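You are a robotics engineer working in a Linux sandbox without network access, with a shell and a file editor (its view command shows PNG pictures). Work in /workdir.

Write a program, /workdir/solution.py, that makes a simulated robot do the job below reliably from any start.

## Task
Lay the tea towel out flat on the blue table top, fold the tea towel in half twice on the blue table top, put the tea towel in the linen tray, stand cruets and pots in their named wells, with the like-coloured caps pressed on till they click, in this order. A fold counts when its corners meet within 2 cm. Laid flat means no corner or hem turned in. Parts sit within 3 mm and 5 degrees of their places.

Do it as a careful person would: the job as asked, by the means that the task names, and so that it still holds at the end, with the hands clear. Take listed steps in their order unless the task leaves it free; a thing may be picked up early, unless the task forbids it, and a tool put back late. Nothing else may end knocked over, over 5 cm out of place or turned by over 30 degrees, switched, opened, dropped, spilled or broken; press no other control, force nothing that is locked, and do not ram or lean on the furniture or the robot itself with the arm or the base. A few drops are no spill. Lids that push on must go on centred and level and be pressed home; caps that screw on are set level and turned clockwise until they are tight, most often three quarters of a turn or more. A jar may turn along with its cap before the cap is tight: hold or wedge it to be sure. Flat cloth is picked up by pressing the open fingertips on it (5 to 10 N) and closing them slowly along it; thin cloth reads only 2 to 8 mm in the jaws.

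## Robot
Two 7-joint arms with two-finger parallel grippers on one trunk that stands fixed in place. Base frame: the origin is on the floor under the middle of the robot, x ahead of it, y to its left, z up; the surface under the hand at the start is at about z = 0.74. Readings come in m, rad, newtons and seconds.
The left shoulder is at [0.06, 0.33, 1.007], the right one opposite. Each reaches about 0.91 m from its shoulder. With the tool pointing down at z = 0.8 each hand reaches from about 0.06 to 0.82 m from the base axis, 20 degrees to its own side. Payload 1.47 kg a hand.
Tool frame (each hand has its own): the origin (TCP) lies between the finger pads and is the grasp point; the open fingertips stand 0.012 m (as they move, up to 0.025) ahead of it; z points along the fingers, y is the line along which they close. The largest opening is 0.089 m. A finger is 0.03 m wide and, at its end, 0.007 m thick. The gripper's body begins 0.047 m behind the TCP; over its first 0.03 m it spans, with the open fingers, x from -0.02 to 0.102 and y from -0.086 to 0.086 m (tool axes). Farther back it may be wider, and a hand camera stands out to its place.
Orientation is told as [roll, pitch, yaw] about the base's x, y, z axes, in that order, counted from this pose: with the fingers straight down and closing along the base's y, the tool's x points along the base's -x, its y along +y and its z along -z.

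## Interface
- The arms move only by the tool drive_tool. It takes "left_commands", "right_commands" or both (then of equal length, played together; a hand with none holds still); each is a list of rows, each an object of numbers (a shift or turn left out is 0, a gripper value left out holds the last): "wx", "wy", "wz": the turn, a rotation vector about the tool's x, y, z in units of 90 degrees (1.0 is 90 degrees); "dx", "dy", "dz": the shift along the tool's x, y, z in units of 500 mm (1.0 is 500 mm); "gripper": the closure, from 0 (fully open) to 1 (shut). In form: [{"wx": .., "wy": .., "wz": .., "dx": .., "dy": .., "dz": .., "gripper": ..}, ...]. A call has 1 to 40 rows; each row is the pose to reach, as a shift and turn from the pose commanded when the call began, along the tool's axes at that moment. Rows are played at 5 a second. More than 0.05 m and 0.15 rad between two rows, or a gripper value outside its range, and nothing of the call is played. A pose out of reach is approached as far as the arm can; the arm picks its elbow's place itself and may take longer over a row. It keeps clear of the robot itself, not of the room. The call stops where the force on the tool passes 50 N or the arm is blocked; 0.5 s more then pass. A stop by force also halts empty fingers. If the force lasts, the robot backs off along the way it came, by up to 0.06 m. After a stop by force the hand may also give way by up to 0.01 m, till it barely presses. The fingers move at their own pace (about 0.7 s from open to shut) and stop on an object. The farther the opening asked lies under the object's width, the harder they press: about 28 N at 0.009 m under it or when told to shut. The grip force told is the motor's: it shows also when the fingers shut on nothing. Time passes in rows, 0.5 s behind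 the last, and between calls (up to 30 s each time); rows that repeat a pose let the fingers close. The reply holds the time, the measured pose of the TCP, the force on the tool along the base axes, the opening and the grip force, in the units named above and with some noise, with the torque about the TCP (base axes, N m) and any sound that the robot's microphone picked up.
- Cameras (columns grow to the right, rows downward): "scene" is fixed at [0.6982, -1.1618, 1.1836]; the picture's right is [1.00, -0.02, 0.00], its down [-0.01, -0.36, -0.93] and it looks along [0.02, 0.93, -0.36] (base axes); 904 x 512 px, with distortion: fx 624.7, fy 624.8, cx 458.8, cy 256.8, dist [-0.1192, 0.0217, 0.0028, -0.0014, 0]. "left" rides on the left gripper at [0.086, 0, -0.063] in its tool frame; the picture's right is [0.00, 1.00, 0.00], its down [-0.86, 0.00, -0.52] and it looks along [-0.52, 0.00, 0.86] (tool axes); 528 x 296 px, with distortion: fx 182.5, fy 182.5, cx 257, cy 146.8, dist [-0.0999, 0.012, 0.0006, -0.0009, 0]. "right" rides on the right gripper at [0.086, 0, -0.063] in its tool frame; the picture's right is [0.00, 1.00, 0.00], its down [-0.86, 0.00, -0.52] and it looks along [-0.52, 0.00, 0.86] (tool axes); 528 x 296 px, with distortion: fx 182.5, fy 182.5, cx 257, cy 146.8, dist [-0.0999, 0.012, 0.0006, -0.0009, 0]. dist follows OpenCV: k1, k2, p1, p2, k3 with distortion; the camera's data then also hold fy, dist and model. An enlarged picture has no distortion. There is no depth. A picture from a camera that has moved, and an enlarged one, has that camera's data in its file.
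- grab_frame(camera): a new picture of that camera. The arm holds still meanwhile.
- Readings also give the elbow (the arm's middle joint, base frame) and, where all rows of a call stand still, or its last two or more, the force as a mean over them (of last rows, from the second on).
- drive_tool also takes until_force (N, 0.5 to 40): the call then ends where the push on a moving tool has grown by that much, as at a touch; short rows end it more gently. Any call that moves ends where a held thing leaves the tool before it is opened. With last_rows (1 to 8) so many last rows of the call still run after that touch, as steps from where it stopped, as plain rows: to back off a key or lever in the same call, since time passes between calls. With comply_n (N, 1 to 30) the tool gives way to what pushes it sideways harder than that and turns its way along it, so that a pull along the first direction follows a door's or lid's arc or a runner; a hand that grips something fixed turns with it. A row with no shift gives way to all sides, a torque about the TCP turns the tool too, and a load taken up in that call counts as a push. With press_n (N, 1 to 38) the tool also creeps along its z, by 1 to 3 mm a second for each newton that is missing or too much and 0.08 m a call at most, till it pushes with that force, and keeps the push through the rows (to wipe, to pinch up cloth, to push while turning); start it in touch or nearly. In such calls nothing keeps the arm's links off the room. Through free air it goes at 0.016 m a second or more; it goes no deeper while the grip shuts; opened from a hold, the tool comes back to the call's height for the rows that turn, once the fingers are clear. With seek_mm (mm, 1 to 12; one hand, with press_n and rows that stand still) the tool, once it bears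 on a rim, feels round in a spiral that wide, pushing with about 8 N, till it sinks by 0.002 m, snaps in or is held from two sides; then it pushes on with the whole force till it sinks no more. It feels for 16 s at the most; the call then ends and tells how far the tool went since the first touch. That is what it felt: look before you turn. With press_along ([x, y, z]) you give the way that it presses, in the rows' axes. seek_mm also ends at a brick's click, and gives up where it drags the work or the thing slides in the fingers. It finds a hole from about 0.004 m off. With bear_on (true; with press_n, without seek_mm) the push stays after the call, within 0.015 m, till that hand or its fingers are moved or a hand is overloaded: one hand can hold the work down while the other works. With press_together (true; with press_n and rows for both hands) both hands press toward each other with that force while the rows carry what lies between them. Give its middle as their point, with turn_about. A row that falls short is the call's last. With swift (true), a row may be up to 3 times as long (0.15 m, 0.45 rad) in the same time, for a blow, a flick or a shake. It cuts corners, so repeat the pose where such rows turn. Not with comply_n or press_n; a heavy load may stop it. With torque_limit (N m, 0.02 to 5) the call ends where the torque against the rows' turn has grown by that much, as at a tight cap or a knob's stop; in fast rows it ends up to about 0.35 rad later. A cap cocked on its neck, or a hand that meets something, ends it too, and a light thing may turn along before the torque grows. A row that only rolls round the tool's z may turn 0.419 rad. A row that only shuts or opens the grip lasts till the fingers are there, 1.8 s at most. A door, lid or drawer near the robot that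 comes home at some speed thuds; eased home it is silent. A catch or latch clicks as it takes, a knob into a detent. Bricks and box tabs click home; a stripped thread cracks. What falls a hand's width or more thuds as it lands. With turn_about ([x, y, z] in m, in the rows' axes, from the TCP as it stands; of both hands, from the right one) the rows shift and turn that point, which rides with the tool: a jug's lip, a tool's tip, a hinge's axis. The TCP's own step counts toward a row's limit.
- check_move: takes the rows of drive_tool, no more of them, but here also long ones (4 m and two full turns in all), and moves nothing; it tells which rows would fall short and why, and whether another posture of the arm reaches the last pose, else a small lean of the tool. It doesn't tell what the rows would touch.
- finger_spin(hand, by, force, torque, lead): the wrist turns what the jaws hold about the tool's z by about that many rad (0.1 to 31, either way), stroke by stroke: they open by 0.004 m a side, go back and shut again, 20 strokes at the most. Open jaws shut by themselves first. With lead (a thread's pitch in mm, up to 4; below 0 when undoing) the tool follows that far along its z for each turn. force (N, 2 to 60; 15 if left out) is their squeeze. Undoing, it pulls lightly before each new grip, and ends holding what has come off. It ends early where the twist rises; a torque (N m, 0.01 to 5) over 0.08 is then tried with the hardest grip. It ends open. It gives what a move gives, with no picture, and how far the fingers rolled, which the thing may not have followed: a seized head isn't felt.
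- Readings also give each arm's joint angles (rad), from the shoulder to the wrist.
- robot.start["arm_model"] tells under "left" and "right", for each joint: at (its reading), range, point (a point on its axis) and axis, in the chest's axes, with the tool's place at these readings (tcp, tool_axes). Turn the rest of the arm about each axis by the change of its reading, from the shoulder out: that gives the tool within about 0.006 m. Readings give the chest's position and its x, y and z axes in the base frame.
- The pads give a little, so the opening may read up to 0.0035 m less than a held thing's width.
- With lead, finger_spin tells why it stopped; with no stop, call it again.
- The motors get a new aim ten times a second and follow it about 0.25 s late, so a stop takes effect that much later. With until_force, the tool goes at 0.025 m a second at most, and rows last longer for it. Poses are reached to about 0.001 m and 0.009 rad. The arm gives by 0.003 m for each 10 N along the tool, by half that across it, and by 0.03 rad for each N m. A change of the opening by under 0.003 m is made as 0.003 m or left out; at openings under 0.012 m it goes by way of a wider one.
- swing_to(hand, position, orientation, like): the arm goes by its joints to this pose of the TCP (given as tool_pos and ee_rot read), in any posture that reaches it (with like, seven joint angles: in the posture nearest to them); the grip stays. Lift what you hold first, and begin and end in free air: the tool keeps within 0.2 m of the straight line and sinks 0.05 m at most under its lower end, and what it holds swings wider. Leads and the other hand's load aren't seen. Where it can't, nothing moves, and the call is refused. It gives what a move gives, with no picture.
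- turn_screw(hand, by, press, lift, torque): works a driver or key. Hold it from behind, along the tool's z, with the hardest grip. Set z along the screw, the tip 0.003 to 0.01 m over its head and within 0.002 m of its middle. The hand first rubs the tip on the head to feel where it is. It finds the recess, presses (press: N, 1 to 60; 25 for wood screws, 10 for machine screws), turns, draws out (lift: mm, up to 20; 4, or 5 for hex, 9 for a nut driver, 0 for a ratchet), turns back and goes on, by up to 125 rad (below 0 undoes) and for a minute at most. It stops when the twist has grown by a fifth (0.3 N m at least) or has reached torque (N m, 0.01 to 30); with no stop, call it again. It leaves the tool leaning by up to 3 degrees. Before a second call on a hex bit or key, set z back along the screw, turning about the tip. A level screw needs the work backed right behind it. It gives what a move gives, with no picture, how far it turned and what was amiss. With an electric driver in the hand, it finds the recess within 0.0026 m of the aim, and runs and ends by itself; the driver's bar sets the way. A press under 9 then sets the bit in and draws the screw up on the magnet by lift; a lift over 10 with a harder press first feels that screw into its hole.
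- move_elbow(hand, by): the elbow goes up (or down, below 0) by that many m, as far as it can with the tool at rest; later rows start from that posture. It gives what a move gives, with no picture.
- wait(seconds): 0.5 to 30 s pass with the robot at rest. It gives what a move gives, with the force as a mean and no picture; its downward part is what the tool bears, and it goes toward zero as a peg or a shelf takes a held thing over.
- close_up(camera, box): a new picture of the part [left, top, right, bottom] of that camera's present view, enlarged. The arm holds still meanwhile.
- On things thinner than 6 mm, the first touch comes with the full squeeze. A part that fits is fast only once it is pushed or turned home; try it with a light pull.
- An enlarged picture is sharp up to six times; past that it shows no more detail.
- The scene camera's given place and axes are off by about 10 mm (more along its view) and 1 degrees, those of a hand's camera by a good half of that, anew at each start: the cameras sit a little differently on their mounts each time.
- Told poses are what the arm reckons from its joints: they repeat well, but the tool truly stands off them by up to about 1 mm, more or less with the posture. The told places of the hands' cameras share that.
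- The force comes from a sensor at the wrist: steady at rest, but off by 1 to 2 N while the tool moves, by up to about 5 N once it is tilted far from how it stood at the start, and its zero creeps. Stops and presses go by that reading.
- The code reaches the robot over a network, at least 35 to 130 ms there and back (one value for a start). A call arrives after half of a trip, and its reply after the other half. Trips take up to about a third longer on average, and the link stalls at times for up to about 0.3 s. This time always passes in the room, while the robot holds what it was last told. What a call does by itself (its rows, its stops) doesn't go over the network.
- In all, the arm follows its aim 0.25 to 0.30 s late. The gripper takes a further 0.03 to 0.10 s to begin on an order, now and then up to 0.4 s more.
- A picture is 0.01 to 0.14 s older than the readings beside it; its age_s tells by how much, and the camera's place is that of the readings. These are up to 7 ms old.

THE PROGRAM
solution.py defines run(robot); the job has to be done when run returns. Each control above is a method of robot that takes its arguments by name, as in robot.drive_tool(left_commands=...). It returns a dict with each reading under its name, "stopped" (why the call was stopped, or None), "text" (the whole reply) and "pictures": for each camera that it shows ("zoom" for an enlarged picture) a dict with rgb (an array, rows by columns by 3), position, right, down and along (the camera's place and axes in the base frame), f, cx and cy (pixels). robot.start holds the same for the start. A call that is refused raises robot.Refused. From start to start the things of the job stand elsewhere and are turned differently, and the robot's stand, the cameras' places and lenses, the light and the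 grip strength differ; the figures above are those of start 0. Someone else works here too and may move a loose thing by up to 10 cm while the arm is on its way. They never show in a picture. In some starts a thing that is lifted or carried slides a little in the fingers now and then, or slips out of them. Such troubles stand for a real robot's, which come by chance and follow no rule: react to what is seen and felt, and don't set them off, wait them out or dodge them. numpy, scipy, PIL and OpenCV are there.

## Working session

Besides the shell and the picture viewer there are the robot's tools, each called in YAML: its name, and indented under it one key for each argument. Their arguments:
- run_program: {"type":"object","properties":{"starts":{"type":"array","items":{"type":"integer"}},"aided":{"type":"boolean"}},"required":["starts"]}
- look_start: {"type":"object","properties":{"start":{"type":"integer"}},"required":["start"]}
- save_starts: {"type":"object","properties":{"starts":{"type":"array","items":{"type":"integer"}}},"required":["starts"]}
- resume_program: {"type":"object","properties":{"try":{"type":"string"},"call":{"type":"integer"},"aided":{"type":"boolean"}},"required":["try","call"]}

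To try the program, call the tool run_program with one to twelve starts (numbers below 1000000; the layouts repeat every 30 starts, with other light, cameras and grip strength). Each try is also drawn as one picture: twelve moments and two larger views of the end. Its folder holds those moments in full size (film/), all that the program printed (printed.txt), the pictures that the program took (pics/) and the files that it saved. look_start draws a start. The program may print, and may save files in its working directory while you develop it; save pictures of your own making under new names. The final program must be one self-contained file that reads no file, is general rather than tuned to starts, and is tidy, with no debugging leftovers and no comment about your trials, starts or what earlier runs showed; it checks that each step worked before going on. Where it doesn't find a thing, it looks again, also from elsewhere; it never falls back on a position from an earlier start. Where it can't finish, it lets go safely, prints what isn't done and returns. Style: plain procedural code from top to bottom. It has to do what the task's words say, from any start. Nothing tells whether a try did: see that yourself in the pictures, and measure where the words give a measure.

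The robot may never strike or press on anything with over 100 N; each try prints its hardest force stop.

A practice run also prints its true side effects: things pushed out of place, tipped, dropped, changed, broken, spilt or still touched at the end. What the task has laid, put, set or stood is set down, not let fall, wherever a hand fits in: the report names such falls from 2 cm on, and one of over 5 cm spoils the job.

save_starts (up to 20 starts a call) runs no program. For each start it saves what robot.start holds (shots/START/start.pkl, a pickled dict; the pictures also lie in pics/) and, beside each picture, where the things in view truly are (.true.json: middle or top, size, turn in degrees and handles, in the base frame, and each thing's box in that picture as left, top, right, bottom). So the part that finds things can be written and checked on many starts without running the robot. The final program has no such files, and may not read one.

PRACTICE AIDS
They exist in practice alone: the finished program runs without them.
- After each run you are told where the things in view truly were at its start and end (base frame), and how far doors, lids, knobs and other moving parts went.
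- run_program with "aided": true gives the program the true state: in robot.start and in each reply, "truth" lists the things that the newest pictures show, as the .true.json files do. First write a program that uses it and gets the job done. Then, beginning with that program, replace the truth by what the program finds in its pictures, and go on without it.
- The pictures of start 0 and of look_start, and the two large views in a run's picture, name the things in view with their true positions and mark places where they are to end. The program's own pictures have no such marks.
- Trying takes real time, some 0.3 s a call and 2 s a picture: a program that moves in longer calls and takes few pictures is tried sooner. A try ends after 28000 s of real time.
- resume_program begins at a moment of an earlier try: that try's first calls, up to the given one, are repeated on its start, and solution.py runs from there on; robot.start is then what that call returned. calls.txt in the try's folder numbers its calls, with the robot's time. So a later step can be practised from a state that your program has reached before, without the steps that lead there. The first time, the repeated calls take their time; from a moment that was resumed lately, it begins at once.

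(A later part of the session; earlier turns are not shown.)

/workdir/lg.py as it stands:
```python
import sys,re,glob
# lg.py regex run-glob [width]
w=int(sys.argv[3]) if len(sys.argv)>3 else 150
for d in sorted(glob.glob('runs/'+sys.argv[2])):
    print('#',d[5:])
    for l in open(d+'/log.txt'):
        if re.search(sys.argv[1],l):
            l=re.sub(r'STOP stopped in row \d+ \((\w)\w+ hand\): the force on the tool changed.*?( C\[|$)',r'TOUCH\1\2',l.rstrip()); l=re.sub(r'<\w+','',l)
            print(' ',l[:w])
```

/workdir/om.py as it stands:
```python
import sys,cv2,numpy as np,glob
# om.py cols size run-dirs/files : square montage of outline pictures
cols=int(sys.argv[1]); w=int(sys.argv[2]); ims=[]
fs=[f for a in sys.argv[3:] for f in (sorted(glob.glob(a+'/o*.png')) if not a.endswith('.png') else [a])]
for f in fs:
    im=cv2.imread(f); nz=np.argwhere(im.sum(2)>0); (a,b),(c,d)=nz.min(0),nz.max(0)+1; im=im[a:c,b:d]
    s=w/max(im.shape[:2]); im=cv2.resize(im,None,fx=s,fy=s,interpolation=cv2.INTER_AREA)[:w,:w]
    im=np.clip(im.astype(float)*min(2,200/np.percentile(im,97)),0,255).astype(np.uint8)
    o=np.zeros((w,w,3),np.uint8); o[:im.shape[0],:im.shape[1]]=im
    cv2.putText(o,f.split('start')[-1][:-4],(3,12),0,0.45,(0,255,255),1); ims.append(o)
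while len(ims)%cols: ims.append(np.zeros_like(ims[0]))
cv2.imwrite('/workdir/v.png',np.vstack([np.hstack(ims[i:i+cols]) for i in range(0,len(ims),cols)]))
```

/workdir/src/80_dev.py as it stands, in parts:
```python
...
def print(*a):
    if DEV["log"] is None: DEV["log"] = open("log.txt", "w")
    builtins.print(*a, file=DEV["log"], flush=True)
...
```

run_program:
  starts: [1,2,3,4,5,6,7,8,9,10,11,12]
  aided: true

```text
start 1: the program ran to its end; ended at 183 s after 113 calls; force stops 0; side effects: none; picture: runs/023_start1/film.png
truly, at the start (base frame, m): tea towel middle [0.617, 0.092, 0.762], its own corners [[0.741, 0.092, 0.742], [0.657, 0.135, 0.741], [0.49, 0.009, 0.776], [0.575, 0.096, 0.78]], 18% lying open; blue table top top [0.73, 0.05, 0.74], turned 90.0 degrees; linen tray top [0.691, 0.447, 0.745], turned 178.0 degrees; wooden cruet stand middle [0.772, -0.218, 0.752], turned 110.0 degrees; oil cruet middle [0.485, -0.371, 0.791], turned -10.0 degrees; vinegar cruet middle [0.595, -0.367, 0.791], turned -153.0 degrees; salt pot middle [0.779, -0.397, 0.77], turned 6.0 degrees; pepper pot middle [0.43, -0.164, 0.77], turned 32.0 degrees; green cruet cap middle [0.505, -0.17, 0.75], turned -157.0 degrees; purple cruet cap middle [0.569, -0.434, 0.75], turned -77.0 degrees; silver trough middle [0.5, -0.653, 0.748], turned -90.0 degrees; red thumb nut middle [0.52, -0.59, 0.748], turned 90.0 degrees; silver trough middle [0.5, -0.719, 0.748], turned -90.0 degrees; silver trough middle [0.5, -0.785, 0.748], turned -90.0 degrees; red thumb nut middle [0.61, -0.59, 0.748], turned 90.0 degrees
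truly, at the end (base frame, m): tea towel middle [0.73, 0.122, 0.749], its own corners [[0.48, 0.201, 0.741], [0.611, 0.089, 0.741], [0.811, -0.026, 0.741], [0.87, 0.213, 0.742]], 36% lying open; blue table top top [0.73, 0.05, 0.74], turned 90.0 degrees; wooden cruet stand middle [0.772, -0.218, 0.752], turned 110.0 degrees; oil cruet middle [0.485, -0.371, 0.791], turned -10.0 degrees; vinegar cruet middle [0.595, -0.367, 0.791], turned -153.0 degrees; salt pot middle [0.779, -0.397, 0.77], turned 6.0 degrees; pepper pot middle [0.43, -0.164, 0.77], turned 32.0 degrees; green cruet cap middle [0.505, -0.17, 0.75], turned -157.0 degrees; purple cruet cap middle [0.569, -0.434, 0.75], turned -77.0 degrees; linen tray middle [0.691, 0.447, 0.765], turned 178.0 degrees

start 2: the program ran to its end; ended at 188 s after 107 calls; force stops 0; side effects: tea towel is still touched; picture: runs/023_start2/film.png
truly, at the start (base frame, m): tea towel middle [0.581, -0.034, 0.762], its own corners [[0.698, -0.042, 0.741], [0.631, 0.011, 0.741], [0.455, -0.114, 0.741], [0.541, -0.016, 0.796]], 19% lying open; blue table top top [0.68, 0.0, 0.74], turned 90.0 degrees; linen tray top [0.63, 0.384, 0.745], turned 176.0 degrees; wooden cruet stand middle [0.738, -0.421, 0.752], turned 144.0 degrees; oil cruet middle [0.618, -0.153, 0.791], turned -157.0 degrees; vinegar cruet middle [0.442, -0.494, 0.791], turned 171.0 degrees; salt pot middle [0.415, -0.425, 0.77], turned 157.0 degrees; pepper pot middle [0.45, -0.314, 0.77], turned -113.0 degrees; green cruet cap middle [0.458, -0.241, 0.75], turned -139.0 degrees; purple cruet cap middle [0.523, -0.406, 0.75], turned 154.0 degrees; red thumb nut middle [0.47, -0.64, 0.748], turned 90.0 degrees; red thumb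 nut middle [0.56, -0.64, 0.748], turned 90.0 degrees; silver trough middle [0.45, -0.703, 0.748], turned -90.0 degrees; linen tray middle [0.63, 0.384, 0.765], turned 176.0 degrees
truly, at the end (base frame, m): tea towel middle [0.633, -0.005, 0.744], its own corners [[0.844, 0.141, 0.741], [0.81, -0.135, 0.743], [0.399, -0.153, 0.741], [0.429, -0.016, 0.741]], 70% lying open; blue table top top [0.68, 0.0, 0.74], turned 90.0 degrees; wooden cruet stand middle [0.738, -0.421, 0.752], turned 144.0 degrees; oil cruet middle [0.622, -0.319, 0.791], turned -172.0 degrees; vinegar cruet middle [0.442, -0.494, 0.791], turned 171.0 degrees; salt pot middle [0.415, -0.425, 0.77], turned 157.0 degrees; pepper pot middle [0.45, -0.314, 0.77], turned -113.0 degrees; green cruet cap middle [0.458, -0.241, 0.75], turned -139.0 degrees; purple cruet cap middle [0.523, -0.406, 0.75], turned 154.0 degrees; linen tray middle [0.63, 0.384, 0.765], turned 176.0 degrees

start 3: the program ran to its end; ended at 270 s after 150 calls; force stops 0; side effects: none; picture: runs/023_start3/film.png
truly, at the start (base frame, m): tea towel middle [0.542, 0.002, 0.76], its own corners [[0.653, 0.053, 0.742], [0.556, 0.077, 0.741], [0.479, -0.133, 0.744], [0.497, 0.016, 0.758]], 19% lying open; blue table top top [0.73, 0.0, 0.74], turned 90.0 degrees; linen tray top [0.672, 0.352, 0.745], turned -157.0 degrees; wooden cruet stand middle [0.814, -0.314, 0.752], turned -67.0 degrees; oil cruet middle [0.555, -0.322, 0.791], turned -89.0 degrees; vinegar cruet middle [0.535, -0.169, 0.791], turned -104.0 degrees; salt pot middle [0.416, -0.474, 0.77], turned 164.0 degrees; pepper pot middle [0.611, -0.409, 0.77], turned 161.0 degrees; green cruet cap middle [0.682, -0.153, 0.75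], turned 85.0 degrees; purple cruet cap middle [0.518, -0.236, 0.75], turned 163.0 degrees; red thumb nut middle [0.52, -0.64, 0.748], turned 90.0 degrees; red thumb nut middle [0.61, -0.64, 0.748], turned 90.0 degrees
truly, at the end (base frame, m): tea towel middle [0.503, -0.029, 0.748], its own corners [[0.549, 0.139, 0.741], [0.573, -0.136, 0.746], [0.445, -0.036, 0.748], [0.5, 0.076, 0.748]], 28% lying open; blue table top top [0.73, 0.0, 0.74], turned 90.0 degrees; linen tray top [0.672, 0.352, 0.745], turned -157.0 degrees; wooden cruet stand middle [0.814, -0.314, 0.752], turned -67.0 degrees; oil cruet middle [0.529, -0.346, 0.791], turned -90.0 degrees; vinegar cruet middle [0.428, -0.347, 0.791], turned -118.0 degrees; salt pot middle [0.416, -0.474, 0.77], turned 164.0 degrees; pepper pot middle [0.611, -0.409, 0.77], turned 161.0 degrees; green cruet cap middle [0.638, -0.247, 0.75], turned 86.0 degrees; purple cruet cap middle [0.518, -0.236, 0.75], turned 163.0 degrees; linen tray middle [0.672, 0.352, 0.765], turned -157.0 degrees

start 4: the program ran to its end; ended at 146 s after 84 calls; force stops 0; side effects: tea towel is still touched; picture: runs/023_start4/film.png
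truly, at the start (base frame, m): tea towel middle [0.581, -0.077, 0.76], its own corners [[0.7, -0.074, 0.743], [0.62, -0.029, 0.741], [0.474, -0.183, 0.749], [0.532, -0.075, 0.779]], 20% lying open; blue table top top [0.68, -0.05, 0.74], turned 90.0 degrees; linen tray top [0.518, 0.336, 0.745], turned 176.0 degrees; wooden cruet stand middle [0.682, -0.293, 0.752], turned 78.0 degrees; oil cruet middle [0.489, -0.485, 0.791], turned 133.0 degrees; vinegar cruet middle [0.389, -0.595, 0.791], turned 31.0 degrees; salt pot middle [0.625, -0.457, 0.77], turned 13.0 degrees; pepper pot middle [0.471, -0.286, 0.77], turned -93.0 degrees; green cruet cap middle [0.414, -0.479, 0.75], turned -149.0 degrees; purple cruet cap middle [0.531, -0.345, 0.75], turned 52.0 degrees; red thumb nut middle [0.47, -0.69, 0.748], turned 90.0 degrees; red thumb nut middle [0.56, -0.69, 0.748], turned 90.0 degrees; silver trough middle [0.45, -0.753, 0.748], turned -90.0 degrees; linen tray middle [0.518, 0.336, 0.765], turned 176.0 degrees
truly, at the end (base frame, m): tea towel middle [0.461, 0.001, 1.072], its own corners [[0.466, 0.105, 1.299], [0.43, -0.082, 1.243], [0.461, -0.111, 0.817], [0.458, 0.166, 0.882]], 7% lying open; blue table top top [0.68, -0.05, 0.74], turned 90.0 degrees; linen tray top [0.518, 0.336, 0.745], turned 176.0 degrees; wooden cruet stand middle [0.682, -0.293, 0.752], turned 78.0 degrees; oil cruet middle [0.489, -0.485, 0.791], turned 133.0 degrees; vinegar cruet middle [0.389, -0.595, 0.791], turned 31.0 degrees; salt pot middle [0.625, -0.457, 0.77], turned 13.0 degrees; pepper pot middle [0.471, -0.286, 0.77], turned -93.0 degrees; green cruet cap middle [0.414, -0.479, 0.75], turned -149.0 degrees; purple cruet cap middle [0.531, -0.345, 0.75],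 turned 52.0 degrees

start 5: the program ran to its end; ended at 292 s after 162 calls; force stops 1, the hardest at 76 N; side effects: none; picture: runs/023_start5/film.png
truly, at the start (base frame, m): tea towel middle [0.383, -0.003, 0.76], its own corners [[0.509, 0.019, 0.742], [0.419, 0.047, 0.741], [0.277, -0.126, 0.745], [0.336, -0.026, 0.758]], 20% lying open; blue table top top [0.58, 0.05, 0.74], turned 90.0 degrees; linen tray top [0.564, 0.334, 0.745], turned -156.0 degrees; wooden cruet stand middle [0.679, -0.36, 0.752], turned 118.0 degrees; oil cruet middle [0.326, -0.401, 0.791], turned 71.0 degrees; vinegar cruet middle [0.297, -0.152, 0.791], turned 153.0 degrees; salt pot middle [0.468, -0.351, 0.77], turned -114.0 degrees; pepper pot middle [0.517, -0.095, 0.77], turned -41.0 degrees; green cruet cap middle [0.491, -0.227, 0.75], turned 52.0 degrees; purple cruet cap middle [0.343, -0.222, 0.75], turned 53.0 degrees; linen tray middle [0.564, 0.334, 0.765], turned -156.0 degrees
truly, at the end (base frame, m): tea towel middle [0.512, -0.025, 0.746], its own corners [[0.567, 0.132, 0.741], [0.586, -0.169, 0.743], [0.538, -0.175, 0.744], [0.529, 0.138, 0.745]], 37% lying open; blue table top top [0.58, 0.05, 0.74], turned 90.0 degrees; wooden cruet stand middle [0.679, -0.36, 0.752], turned 118.0 degrees; oil cruet middle [0.326, -0.401, 0.791], turned 71.0 degrees; vinegar cruet middle [0.425, -0.439, 0.791], turned 108.0 degrees; salt pot middle [0.468, -0.351, 0.77], turned -114.0 degrees; pepper pot middle [0.385, -0.309, 0.77], turned -71.0 degrees; green cruet cap middle [0.524, -0.279, 0.75], turned 38.0 degrees; purple cruet cap middle [0.454, -0.278, 0.75], turned -7.0 degrees; red thumb nut middle [0.37, -0.59, 0.748], turned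 90.0 degrees; linen tray middle [0.564, 0.334, 0.765], turned -156.0 degrees

start 6: the program ran to its end; ended at 235 s after 137 calls; force stops 0; side effects: none; picture: runs/023_start6/film.png
truly, at the start (base frame, m): tea towel middle [0.475, 0.108, 0.761], its own corners [[0.591, 0.144, 0.741], [0.503, 0.161, 0.741], [0.373, -0.015, 0.747], [0.403, 0.034, 0.749]], 19% lying open; blue table top top [0.63, 0.1, 0.74], turned 90.0 degrees; linen tray top [0.504, 0.431, 0.745], turned 171.0 degrees; wooden cruet stand middle [0.742, -0.231, 0.752], turned 2.0 degrees; oil cruet middle [0.434, -0.136, 0.791], turned 47.0 degrees; vinegar cruet middle [0.588, -0.104, 0.791], turned -161.0 degrees; salt pot middle [0.386, -0.317, 0.77], turned 1.0 degrees; pepper pot middle [0.402, -0.404, 0.77], turned -29.0 degrees; green cruet cap middle [0.338, -0.265, 0.75], turned -163.0 degrees; purple cruet cap middle [0.586, -0.298, 0.75], turned 115.0 degrees; silver trough middle [0.4, -0.603, 0.748], turned -90.0 degrees; silver trough middle [0.4, -0.669, 0.748], turned -90.0 degrees; red thumb nut middle [0.42, -0.54, 0.748], turned 90.0 degrees; silver trough middle [0.4, -0.735, 0.748], turned -90.0 degrees; red thumb nut middle [0.51, -0.54, 0.748], turned 90.0 degrees; linen tray middle [0.504, 0.431, 0.765], turned 171.0 degrees
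truly, at the end (base frame, m): tea towel middle [0.614, 0.078, 0.746], its own corners [[0.429, 0.127, 0.741], [0.424, 0.139, 0.746], [0.82, -0.069, 0.753], [0.758, 0.177, 0.742]], 56% lying open; blue table top top [0.63, 0.1, 0.74], turned 90.0 degrees; wooden cruet stand middle [0.742, -0.231, 0.752], turned 2.0 degrees; oil cruet middle [0.482, -0.268, 0.791], turned 32.0 degrees; vinegar cruet middle [0.512, -0.368, 0.791], turned 169.0 degrees; salt pot middle [0.386, -0.317, 0.77], turned 1.0 degrees; pepper pot middle [0.402, -0.404, 0.77], turned -29.0 degrees; green cruet cap middle [0.338, -0.265, 0.75], turned -163.0 degrees; purple cruet cap middle [0.586, -0.298, 0.75], turned 115.0 degrees; linen tray middle [0.504, 0.431, 0.765], turned 171.0 degrees

start 7: the program ran to its end; ended at 353 s after 205 calls; force stops 0; side effects: none; picture: runs/023_start7/film.png
truly, at the start (base frame, m): tea towel middle [0.634, 0.037, 0.758], its own corners [[0.765, 0.062, 0.741], [0.675, 0.086, 0.741], [0.514, -0.063, 0.777], [0.531, -0.071, 0.758]], 22% lying open; blue table top top [0.78, 0.05, 0.74], turned 90.0 degrees; linen tray top [0.695, 0.412, 0.745], turned -174.0 degrees; wooden cruet stand middle [0.734, -0.323, 0.752], turned -91.0 degrees; oil cruet middle [0.601, -0.362, 0.791], turned 176.0 degrees; vinegar cruet middle [0.496, -0.307, 0.791], turned 77.0 degrees; salt pot middle [0.538, -0.413, 0.77], turned -29.0 degrees; pepper pot middle [0.613, -0.167, 0.77], turned -3.0 degrees; green cruet cap middle [0.635, -0.446, 0.75], turned 177.0 degrees; purple cruet cap middle [0.73, -0.172, 0.75], turned 51.0 degrees; red thumb nut middle [0.57, -0.59, 0.748], turned 90.0 degrees; red thumb nut middle [0.66, -0.59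, 0.748], turned 90.0 degrees; silver trough middle [0.55, -0.653, 0.748], turned -90.0 degrees
truly, at the end (base frame, m): tea towel middle [0.626, 0.039, 0.743], its own corners [[0.652, -0.1, 0.744], [0.685, 0.18, 0.745], [0.728, 0.189, 0.747], [0.698, -0.118, 0.754]], 44% lying open; blue table top top [0.78, 0.05, 0.74], turned 90.0 degrees; linen tray top [0.695, 0.412, 0.745], turned -174.0 degrees; wooden cruet stand middle [0.734, -0.323, 0.752], turned -91.0 degrees; oil cruet middle [0.601, -0.362, 0.791], turned 176.0 degrees; vinegar cruet middle [0.486, -0.325, 0.791], turned 78.0 degrees; salt pot middle [0.538, -0.413, 0.77], turned -29.0 degrees; pepper pot middle [0.577, -0.246, 0.77], turned -2.0 degrees; green cruet cap middle [0.635, -0.446, 0.75], turned 177.0 degrees; purple cruet cap middle [0.475, -0.225, 0.75], turned 25.0 degrees

start 8: the program ran to its end; ended at 242 s after 150 calls; force stops 0; side effects: tea towel is still touched; picture: runs/023_start8/film.png
truly, at the start (base frame, m): tea towel middle [0.497, 0.132, 0.762], its own corners [[0.614, 0.165, 0.743], [0.523, 0.195, 0.741], [0.409, 0.01, 0.746], [0.452, 0.121, 0.768]], 20% lying open; blue table top top [0.63, 0.1, 0.74], turned 90.0 degrees; linen tray top [0.471, 0.424, 0.745], turned -178.0 degrees; wooden cruet stand middle [0.759, -0.173, 0.752], turned 89.0 degrees; oil cruet middle [0.636, -0.116, 0.791], turned -167.0 degrees; vinegar cruet middle [0.4, -0.195, 0.791], turned 37.0 degrees; salt pot middle [0.449, -0.091, 0.77], turned 109.0 degrees; pepper pot middle [0.315, -0.258, 0.77], turned -142.0 degrees; green cruet cap middle [0.677, -0.311, 0.75], turned -151.0 degrees; purple cruet cap middle [0.369, -0.371, 0.75], turned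 -51.0 degrees; red thumb nut middle [0.42, -0.54, 0.748], turned 90.0 degrees; linen tray middle [0.471, 0.424, 0.765], turned -178.0 degrees
truly, at the end (base frame, m): tea towel middle [0.558, 0.013, 0.855], its own corners [[0.576, 0.169, 0.741], [0.472, 0.077, 0.741], [0.598, -0.102, 1.02], [0.532, -0.082, 0.861]], 18% lying open; blue table top top [0.63, 0.1, 0.74], turned 90.0 degrees; linen tray top [0.471, 0.424, 0.745], turned -178.0 degrees; wooden cruet stand middle [0.759, -0.173, 0.752], turned 89.0 degrees; oil cruet middle [0.597, -0.228, 0.791], turned -170.0 degrees; vinegar cruet middle [0.415, -0.238, 0.791], turned 37.0 degrees; salt pot middle [0.476, -0.158, 0.77], turned 94.0 degrees; pepper pot middle [0.315, -0.258, 0.77], turned -142.0 degrees; green cruet cap middle [0.677, -0.311, 0.75], turned -151.0 degrees; purple cruet cap middle [0.369, -0.371, 0.75], turned -51.0 degrees; linen tray middle [0.471, 0.424, 0.765], turned -178.0 degrees

start 9: the program ran to its end; ended at 224 s after 149 calls; force stops 0; side effects: tea towel is still touched; picture: runs/023_start9/film.png
truly, at the start (base frame, m): tea towel middle [0.593, -0.04, 0.763], its own corners [[0.707, 0.007, 0.741], [0.616, 0.023, 0.741], [0.513, -0.166, 0.743], [0.54, -0.062, 0.757]], 20% lying open; blue table top top [0.73, -0.05, 0.74], turned 90.0 degrees; linen tray top [0.66, 0.258, 0.745], turned 167.0 degrees; wooden cruet stand middle [0.79, -0.399, 0.752], turned 163.0 degrees; oil cruet middle [0.474, -0.32, 0.791], turned 70.0 degrees; vinegar cruet middle [0.445, -0.527, 0.791], turned 10.0 degrees; salt pot middle [0.607, -0.497, 0.77], turned 98.0 degrees; pepper pot middle [0.567, -0.28, 0.77], turned -12.0 degrees; green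 cruet cap middle [0.694, -0.263, 0.75], turned -117.0 degrees; purple cruet cap middle [0.66, -0.47, 0.75], turned -3.0 degrees; linen tray middle [0.66, 0.258, 0.765], turned 167.0 degrees
truly, at the end (base frame, m): tea towel middle [0.69, -0.138, 0.765], its own corners [[0.653, -0.054, 0.773], [0.556, -0.003, 0.741], [0.708, -0.389, 0.863], [0.575, -0.24, 0.747]], 39% lying open; wooden cruet stand middle [0.79, -0.399, 0.752], turned 163.0 degrees; oil cruet middle [0.472, -0.427, 0.791], turned 54.0 degrees; vinegar cruet middle [0.445, -0.527, 0.791], turned 10.0 degrees; salt pot middle [0.607, -0.497, 0.77], turned 98.0 degrees; pepper pot middle [0.573, -0.348, 0.77], turned -33.0 degrees; green cruet cap middle [0.661, -0.327, 0.75], turned -117.0 degrees; purple cruet cap middle [0.66, -0.47, 0.75], turned -3.0 degrees; red thumb nut middle [0.61, -0.69, 0.748], turned 90.0 degrees; red thumb nut middle [0.52, -0.69, 0.748], turned 90.0 degrees; silver trough middle [0.68, -0.753, 0.748], turned -90.0 degrees

start 10: the program ran to its end; ended at 293 s after 168 calls; force stops 0; side effects: none; picture: runs/023_start10/film.png
truly, at the start (base frame, m): tea towel middle [0.663, 0.05, 0.76], its own corners [[0.777, 0.065, 0.741], [0.7, 0.105, 0.741], [0.562, -0.065, 0.749], [0.634, 0.111, 0.748]], 20% lying open; blue table top top [0.73, 0.05, 0.74], turned 90.0 degrees; linen tray top [0.612, 0.305, 0.745], turned -162.0 degrees; wooden cruet stand middle [0.822, -0.363, 0.752], turned -133.0 degrees; oil cruet middle [0.437, -0.225, 0.791], turned -32.0 degrees; vinegar cruet middle [0.591, -0.312, 0.791], turned -79.0 degrees; salt pot middle [0.486, -0.421, 0.77], turned 101.0 degrees; pepper pot middle [0.397, -0.394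, 0.77], turned -129.0 degrees; green cruet cap middle [0.491, -0.36, 0.75], turned 139.0 degrees; purple cruet cap middle [0.553, -0.076, 0.75], turned -76.0 degrees; linen tray middle [0.612, 0.305, 0.765], turned -162.0 degrees; red thumb nut middle [0.52, -0.59, 0.748], turned 90.0 degrees
truly, at the end (base frame, m): tea towel middle [0.536, -0.015, 0.745], its own corners [[0.532, 0.126, 0.744], [0.606, -0.17, 0.744], [0.662, -0.155, 0.741], [0.574, 0.13, 0.743]], 43% lying open; blue table top top [0.73, 0.05, 0.74], turned 90.0 degrees; linen tray top [0.618, 0.31, 0.745], turned -162.0 degrees; wooden cruet stand middle [0.822, -0.363, 0.752], turned -133.0 degrees; oil cruet middle [0.67, -0.447, 0.791], turned -70.0 degrees; vinegar cruet middle [0.59, -0.386, 0.791], turned -80.0 degrees; salt pot middle [0.486, -0.421, 0.77], turned 101.0 degrees; pepper pot middle [0.397, -0.394, 0.77], turned -129.0 degrees; green cruet cap middle [0.491, -0.36, 0.75], turned 139.0 degrees; purple cruet cap middle [0.557, -0.286, 0.75], turned -136.0 degrees; red thumb nut middle [0.52, -0.59, 0.748], turned 90.0 degrees; red thumb nut middle [0.61, -0.59, 0.748], turned 90.0 degrees; linen tray middle [0.618, 0.31, 0.765], turned -162.0 degrees

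start 11: the program ran to its end; ended at 257 s after 156 calls; force stops 0; side effects: tea towel is still touched; picture: runs/023_start11/film.png
truly, at the start (base frame, m): tea towel middle [0.597, 0.001, 0.76], its own corners [[0.73, 0.019, 0.743], [0.642, 0.05, 0.741], [0.492, -0.109, 0.745], [0.503, -0.094, 0.749]], 20% lying open; blue table top top [0.73, 0.0, 0.74], turned 90.0 degrees; linen tray top [0.675, 0.37, 0.745], turned 174.0 degrees; wooden cruet stand middle [0.666, -0.408, 0.752], turned 14.0 degrees; oil cruet middle [0.477, -0.34, 0.791], turned 115.0 degrees; vinegar cruet middle [0.563, -0.281, 0.791], turned 100.0 degrees; salt pot middle [0.523, -0.416, 0.77], turned 80.0 degrees; pepper pot middle [0.733, -0.216, 0.77], turned -59.0 degrees; green cruet cap middle [0.624, -0.247, 0.75], turned 154.0 degrees; purple cruet cap middle [0.448, -0.432, 0.75], turned 9.0 degrees
truly, at the end (base frame, m): tea towel middle [0.499, -0.035, 1.281], its own corners [[0.509, 0.005, 1.016], [0.552, -0.03, 1.102], [0.521, -0.091, 1.518], [0.533, -0.064, 1.309]], 10% lying open; blue table top top [0.73, 0.0, 0.74], turned 90.0 degrees; wooden cruet stand middle [0.666, -0.408, 0.752], turned 14.0 degrees; oil cruet middle [0.477, -0.34, 0.791], turned 115.0 degrees; vinegar cruet middle [0.539, -0.508, 0.791], turned 85.0 degrees; salt pot middle [0.523, -0.416, 0.77], turned 80.0 degrees; pepper pot middle [0.769, -0.257, 0.77], turned -74.0 degrees; green cruet cap middle [0.624, -0.247, 0.75], turned 154.0 degrees; purple cruet cap middle [0.448, -0.432, 0.75], turned 9.0 degrees

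start 12: the program ran to its end; ended at 237 s after 146 calls; force stops 0; side effects: tea towel is still touched; picture: runs/023_start12/film.png
truly, at the start (base frame, m): tea towel middle [0.556, -0.058, 0.759], its own corners [[0.676, -0.079, 0.741], [0.598, -0.031, 0.741], [0.411, -0.123, 0.741], [0.451, -0.112, 0.741]], 19% lying open; blue table top top [0.68, -0.05, 0.74], turned 90.0 degrees; linen tray top [0.623, 0.226, 0.745], turned -155.0 degrees; wooden cruet stand middle [0.82, -0.466, 0.752], turned -88.0 degrees; oil cruet middle [0.548, -0.543, 0.791], turned 26.0 degrees; vinegar cruet middle [0.568, -0.238, 0.791], turned 173.0 degrees; salt pot middle [0.417, -0.557, 0.77], turned -13.0 degrees; pepper pot middle [0.376, -0.345, 0.77], turned -36.0 degrees; green cruet cap middle [0.637, -0.319, 0.75], turned 86.0 degrees; purple cruet cap middle [0.435, -0.344, 0.75], turned 64.0 degrees; linen tray middle [0.623, 0.226, 0.765], turned -155.0 degrees
truly, at the end (base frame, m): tea towel middle [0.653, -0.209, 0.763], its own corners [[0.615, -0.086, 0.752], [0.529, -0.077, 0.743], [0.662, -0.457, 0.885], [0.504, -0.321, 0.743]], 44% lying open; blue table top top [0.68, -0.05, 0.74], turned 90.0 degrees; wooden cruet stand middle [0.82, -0.466, 0.752], turned -88.0 degrees; oil cruet middle [0.548, -0.543, 0.791], turned 26.0 degrees; vinegar cruet middle [0.648, -0.495, 0.791], turned 143.0 degrees; salt pot middle [0.417, -0.557, 0.77], turned -13.0 degrees; pepper pot middle [0.377, -0.425, 0.77], turned -50.0 degrees; green cruet cap middle [0.637, -0.395, 0.75], turned 56.0 degrees; purple cruet cap middle [0.476, -0.395, 0.75], turned 55.0 degrees; red thumb nut middle [0.56, -0.69, 0.748], turned 90.0 degrees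; red thumb nut middle [0.47, -0.69, 0.748], turned 90.0 degrees; silver trough middle [0.63, -0.753, 0.748], turned -90.0 degrees; silver trough middle [0.45, -0.753, 0.748], turned -90.0 degrees; silver trough middle [0.63, -0.819, 0.748], turned -90.0 degrees; silver trough middle [0.45, -0.819, 0.748], turned -90.0 degrees
```

```bash
cd /workdir && python3 lg.py '^(STAGE|span|LOW|LOOK|MISS|TROUBLE|ROOM|SLIP|BAY|tip)' '023_*' 190
```

```text
# 023_start1
  BAY (array([0.407, 0.1  ]), 0)
  STAGE flatten (0.04, 0.02)
  tip [0.475 0.004] [0.273 0.962]
  LOW [-0.011  0.022  0.019] true [ 0.033 -0.052 -0.503]
  span 0.46524381279002286
  LOW [ 0.018 -0.01   0.004] true [-0.08  -0.048 -0.472]
  span 0.5425718517681608
  tip [ 0.606 -0.08 ] [0.956 0.294]
  span 0.20840696454620325
  LOOK flat [[73, 101], [204, -11], [404, -126], [463, 113]] 0.36
  STAGE fold1 1
  TROUBLE the left hand did not get where it was sent
# 023_start10
  BAY (array([ 0.404, -0.06 ]), 0)
  STAGE flatten (0.04, 0.02)
  tip [ 0.556 -0.062] [-0.22   0.976]
  LOW [ 0.001 -0.01   0.006] true [ 0.065 -0.016 -0.502]
  span 0.5067544051417127
  LOW [ 0.007 -0.008  0.005] true [-0.025 -0.024 -0.509]
  span 0.5628825450080027
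  tip [ 0.579 -0.206] [0.99  0.141]
  span 0.2354003741538841
  LOOK flat [[77, 210], [31, -85], [492, -96], [463, 153]] 0.87
  STAGE fold1 2
  MISS1 [array([-42.,  -4.]), array([-56., -15.])]
  LOOK half [[128, 186], [202, -110], [258, -95], [170, 190]] 0.43
  STAGE fold2 2
  TROUBLE a side corner was missed
# 023_start11
  BAY (array([ 0.404, -0.01 ]), 0)
  STAGE flatten (0.032, 0.014)
  tip [ 0.481 -0.105] [0.477 0.879]
  LOW [0.011 0.062 0.   ] true [-0.009 -0.048 -0.484]
  span 0.4777551867604767
  LOW [ 0.028 -0.017 -0.001] true [-0.102  0.023 -0.483]
  span 0.4845844206084593
  LOW [-0.013  0.039  0.   ] true [-0.021 -0.029 -0.452]
  span 0.4846581156793388
  LOW [ 0.017 -0.025 -0.009] true [-0.091 -0.005 -0.495]
  span 0.5096782733218496
  TROUBLE the towel's opposite corners were not found
# 023_start12
  BAY (array([ 0.362, -0.17 ]), 0)
  STAGE flatten (0.05, 0.028)
  tip [ 0.412 -0.121] [0.636 0.772]
  LOW [-0.038 -0.011 -0.002] true [ 0.08   0.019 -0.454]
  span 0.4399775202196207
  LOW [-0.013  0.008 -0.004] true [ 0.031 -0.07  -0.52 ]
  span 0.5797806297881327
  tip [ 0.508 -0.323] [0.966 0.259]
  TROUBLE the left hand did not get where it was sent
# 023_start2
  BAY (array([0.356, 0.   ]), 0)
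  STAGE flatten (0.032, 0.014)
  tip [ 0.453 -0.109] [0.24  0.971]
  LOW [-0.012 -0.007  0.002] true [ 0.034 -0.031 -0.514]
  span 0.5356270497111432
  tip [0.481 0.14 ] [ 0.949 -0.316]
  span 0.23965782645760708
  LOOK flat [[488, 141], [454, -135], [43, -152], [72, -14]] 0.7
  STAGE fold1 1
  TROUBLE the left hand did not get where it was sent
# 023_start3
  BAY (array([ 0.404, -0.02 ]), 0)
  STAGE flatten (0.05, 0.028)
  tip [ 0.429 -0.123] [0.392 0.92 ]
  LOW [-0.013 -0.009  0.005] true [ 0.055 -0.029 -0.505]
  span 0.5491238905525967
  tip [0.531 0.119] [ 0.976 -0.219]
  span 0.22099673261144015
  LOOK flat [[450, 134], [460, -137], [104, -24], [92, 129]] 0.62
  STAGE fold1 2
  MISS1 [array([-49., -63.]), array([-128.,  100.])]
  LOOK half [[145, 159], [169, -116], [41, -16], [96, 96]] 0.28
  STAGE fold2 2
  TROUBLE a side corner was missed
# 023_start4
  BAY (array([0.362, 0.   ]), 0)
  STAGE flatten (0.04, 0.02)
  tip [ 0.47  -0.183] [-0.162  0.987]
  LOW [ 0.005 -0.004  0.001] true [-0.019 -0.022 -0.509]
  span 0.5588752243943196
  tip [0.555 0.134] [ 0.91  -0.414]
  TROUBLE the right hand did not get where it was sent
# 023_start5
  BAY (array([ 0.31, -0.05]), 0)
  STAGE flatten (0.032, 0.014)
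  tip [ 0.256 -0.116] [0.247 0.969]
  LOW [-0.001 -0.013  0.006] true [-0.017  0.055 -0.514]
  span 0.5225014386693289
  tip [0.434 0.086] [ 0.966 -0.258]
  span 0.22081998029152117
  LOOK flat [[443, 161], [457, -121], [46, -137], [84, 174]] 0.8
  STAGE fold1 2
  MISS1 [array([-38.,   6.]), array([-48.,  -6.])]
  LOOK half [[257, 182], [276, -119], [228, -125], [219, 188]] 0.37
  STAGE fold2 1
  TROUBLE a side corner was missed
# 023_start6
  BAY (array([0.31, 0.06]), 0)
  STAGE flatten (0.05, 0.028)
  tip [ 0.366 -0.012] [0. 1.]
  LOW [-0.008  0.014  0.012] true [ 0.066 -0.016 -0.5  ]
  span 0.49155036406503555
  LOW [0.005 0.012 0.005] true [-0.003 -0.072 -0.469]
  span 0.5453498151896494
  tip [ 0.468 -0.086] [0.987 0.162]
  span 0.1979343972078469
  LOOK flat [[119, 67], [114, 79], [510, -129], [448, 117]] 0.56
  STAGE fold1 1
  TROUBLE the left hand did not get where it was sent
# 023_start7
  BAY (array([0.452, 0.   ]), 0)
  STAGE flatten (0.04, 0.02)
  tip [ 0.504 -0.072] [0.514 0.857]
  LOW [ 0.041  0.01  -0.002] true [-0.019 -0.02  -0.454]
  span 0.46641782998474574
  LOW [ 0.006  0.004 -0.01 ] true [-0.064 -0.022 -0.486]
  span 0.4894885551568803
  LOW [ 0.087  0.026 -0.025] true [-0.117  0.    -0.427]
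  span 0.49457949473520324
  LOW [ 0.019 -0.031 -0.014] true [-0.045  0.013 -0.442]
  span 0.5154201653141208
  tip [ 0.517 -0.132] [0.932 0.361]
  span 0.2606448174827983
  LOOK flat [[42, -126], [40, 189], [507, 192], [489, -117]] 0.98
  STAGE fold1 1
  MISS1 [array([-43.,  -9.]), array([-46.,  18.])]
  LOOK half [[200, -100], [233, 180], [276, 189], [246, -118]] 0.44
  STAGE fold2 1
  TROUBLE a side corner was missed
# 023_start8
  BAY (array([0.322, 0.08 ]), 4)
  SLIP oil cruet 0.0319 [ 0.637 -0.116  0.851] [ 0.637 -0.116  0.85 ]
  STAGE flatten (0.032, 0.014)
  tip [0.371 0.024] [0.467 0.884]
  LOW [ 0.006 -0.019  0.011] true [ 0.072  0.021 -0.491]
  span 0.48077560043872275
  LOW [-0.015 -0.027  0.024] true [ 0.009 -0.027 -0.496]
  span 0.5251952398570056
  tip [ 0.532 -0.074] [0.952 0.305]
  TROUBLE stopped in row 10 (left hand): the held thing left the tool; the commanded pose is now the measured one
# 023_start9
  BAY (array([ 0.407, -0.1  ]), 0)
  STAGE flatten (0.05, 0.028)
  tip [ 0.473 -0.153] [0.416 0.91 ]
  LOW [ 0.003 -0.004  0.003] true [ 0.047  0.03  -0.503]
  span 0.5014474835402721
  LOW [-0.005 -0.011  0.002] true [-0.001 -0.047 -0.518]
  span 0.5701078694881841
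  tip [ 0.579 -0.244] [0.985 0.171]
  TROUBLE the left hand did not get where it was sent
```

```bash
cd /workdir && python3 - <<'EOF'
import glob,re
fs=[]
for s in (1,2,3,5,6,7,10):
    l=sorted(glob.glob(f'runs/023_start{s}/o*.png')); print(s,[f[-7:-4] for f in l]); fs+=l[2:4]
open('/tmp/fs','w').write(' '.join(fs))
EOF
python3 om.py 4 400 $(cat /tmp/fs)
```

```text
1 ['050', '052', '096', '110']
2 ['050', '064', '090', '104']
3 ['050', '088', '114', '128', '144']
5 ['050', '100', '126', '140', '156']
6 ['050', '076', '120', '134']
7 ['050', '088', '169', '183', '199']
10 ['050', '088', '132', '146', '162']
```

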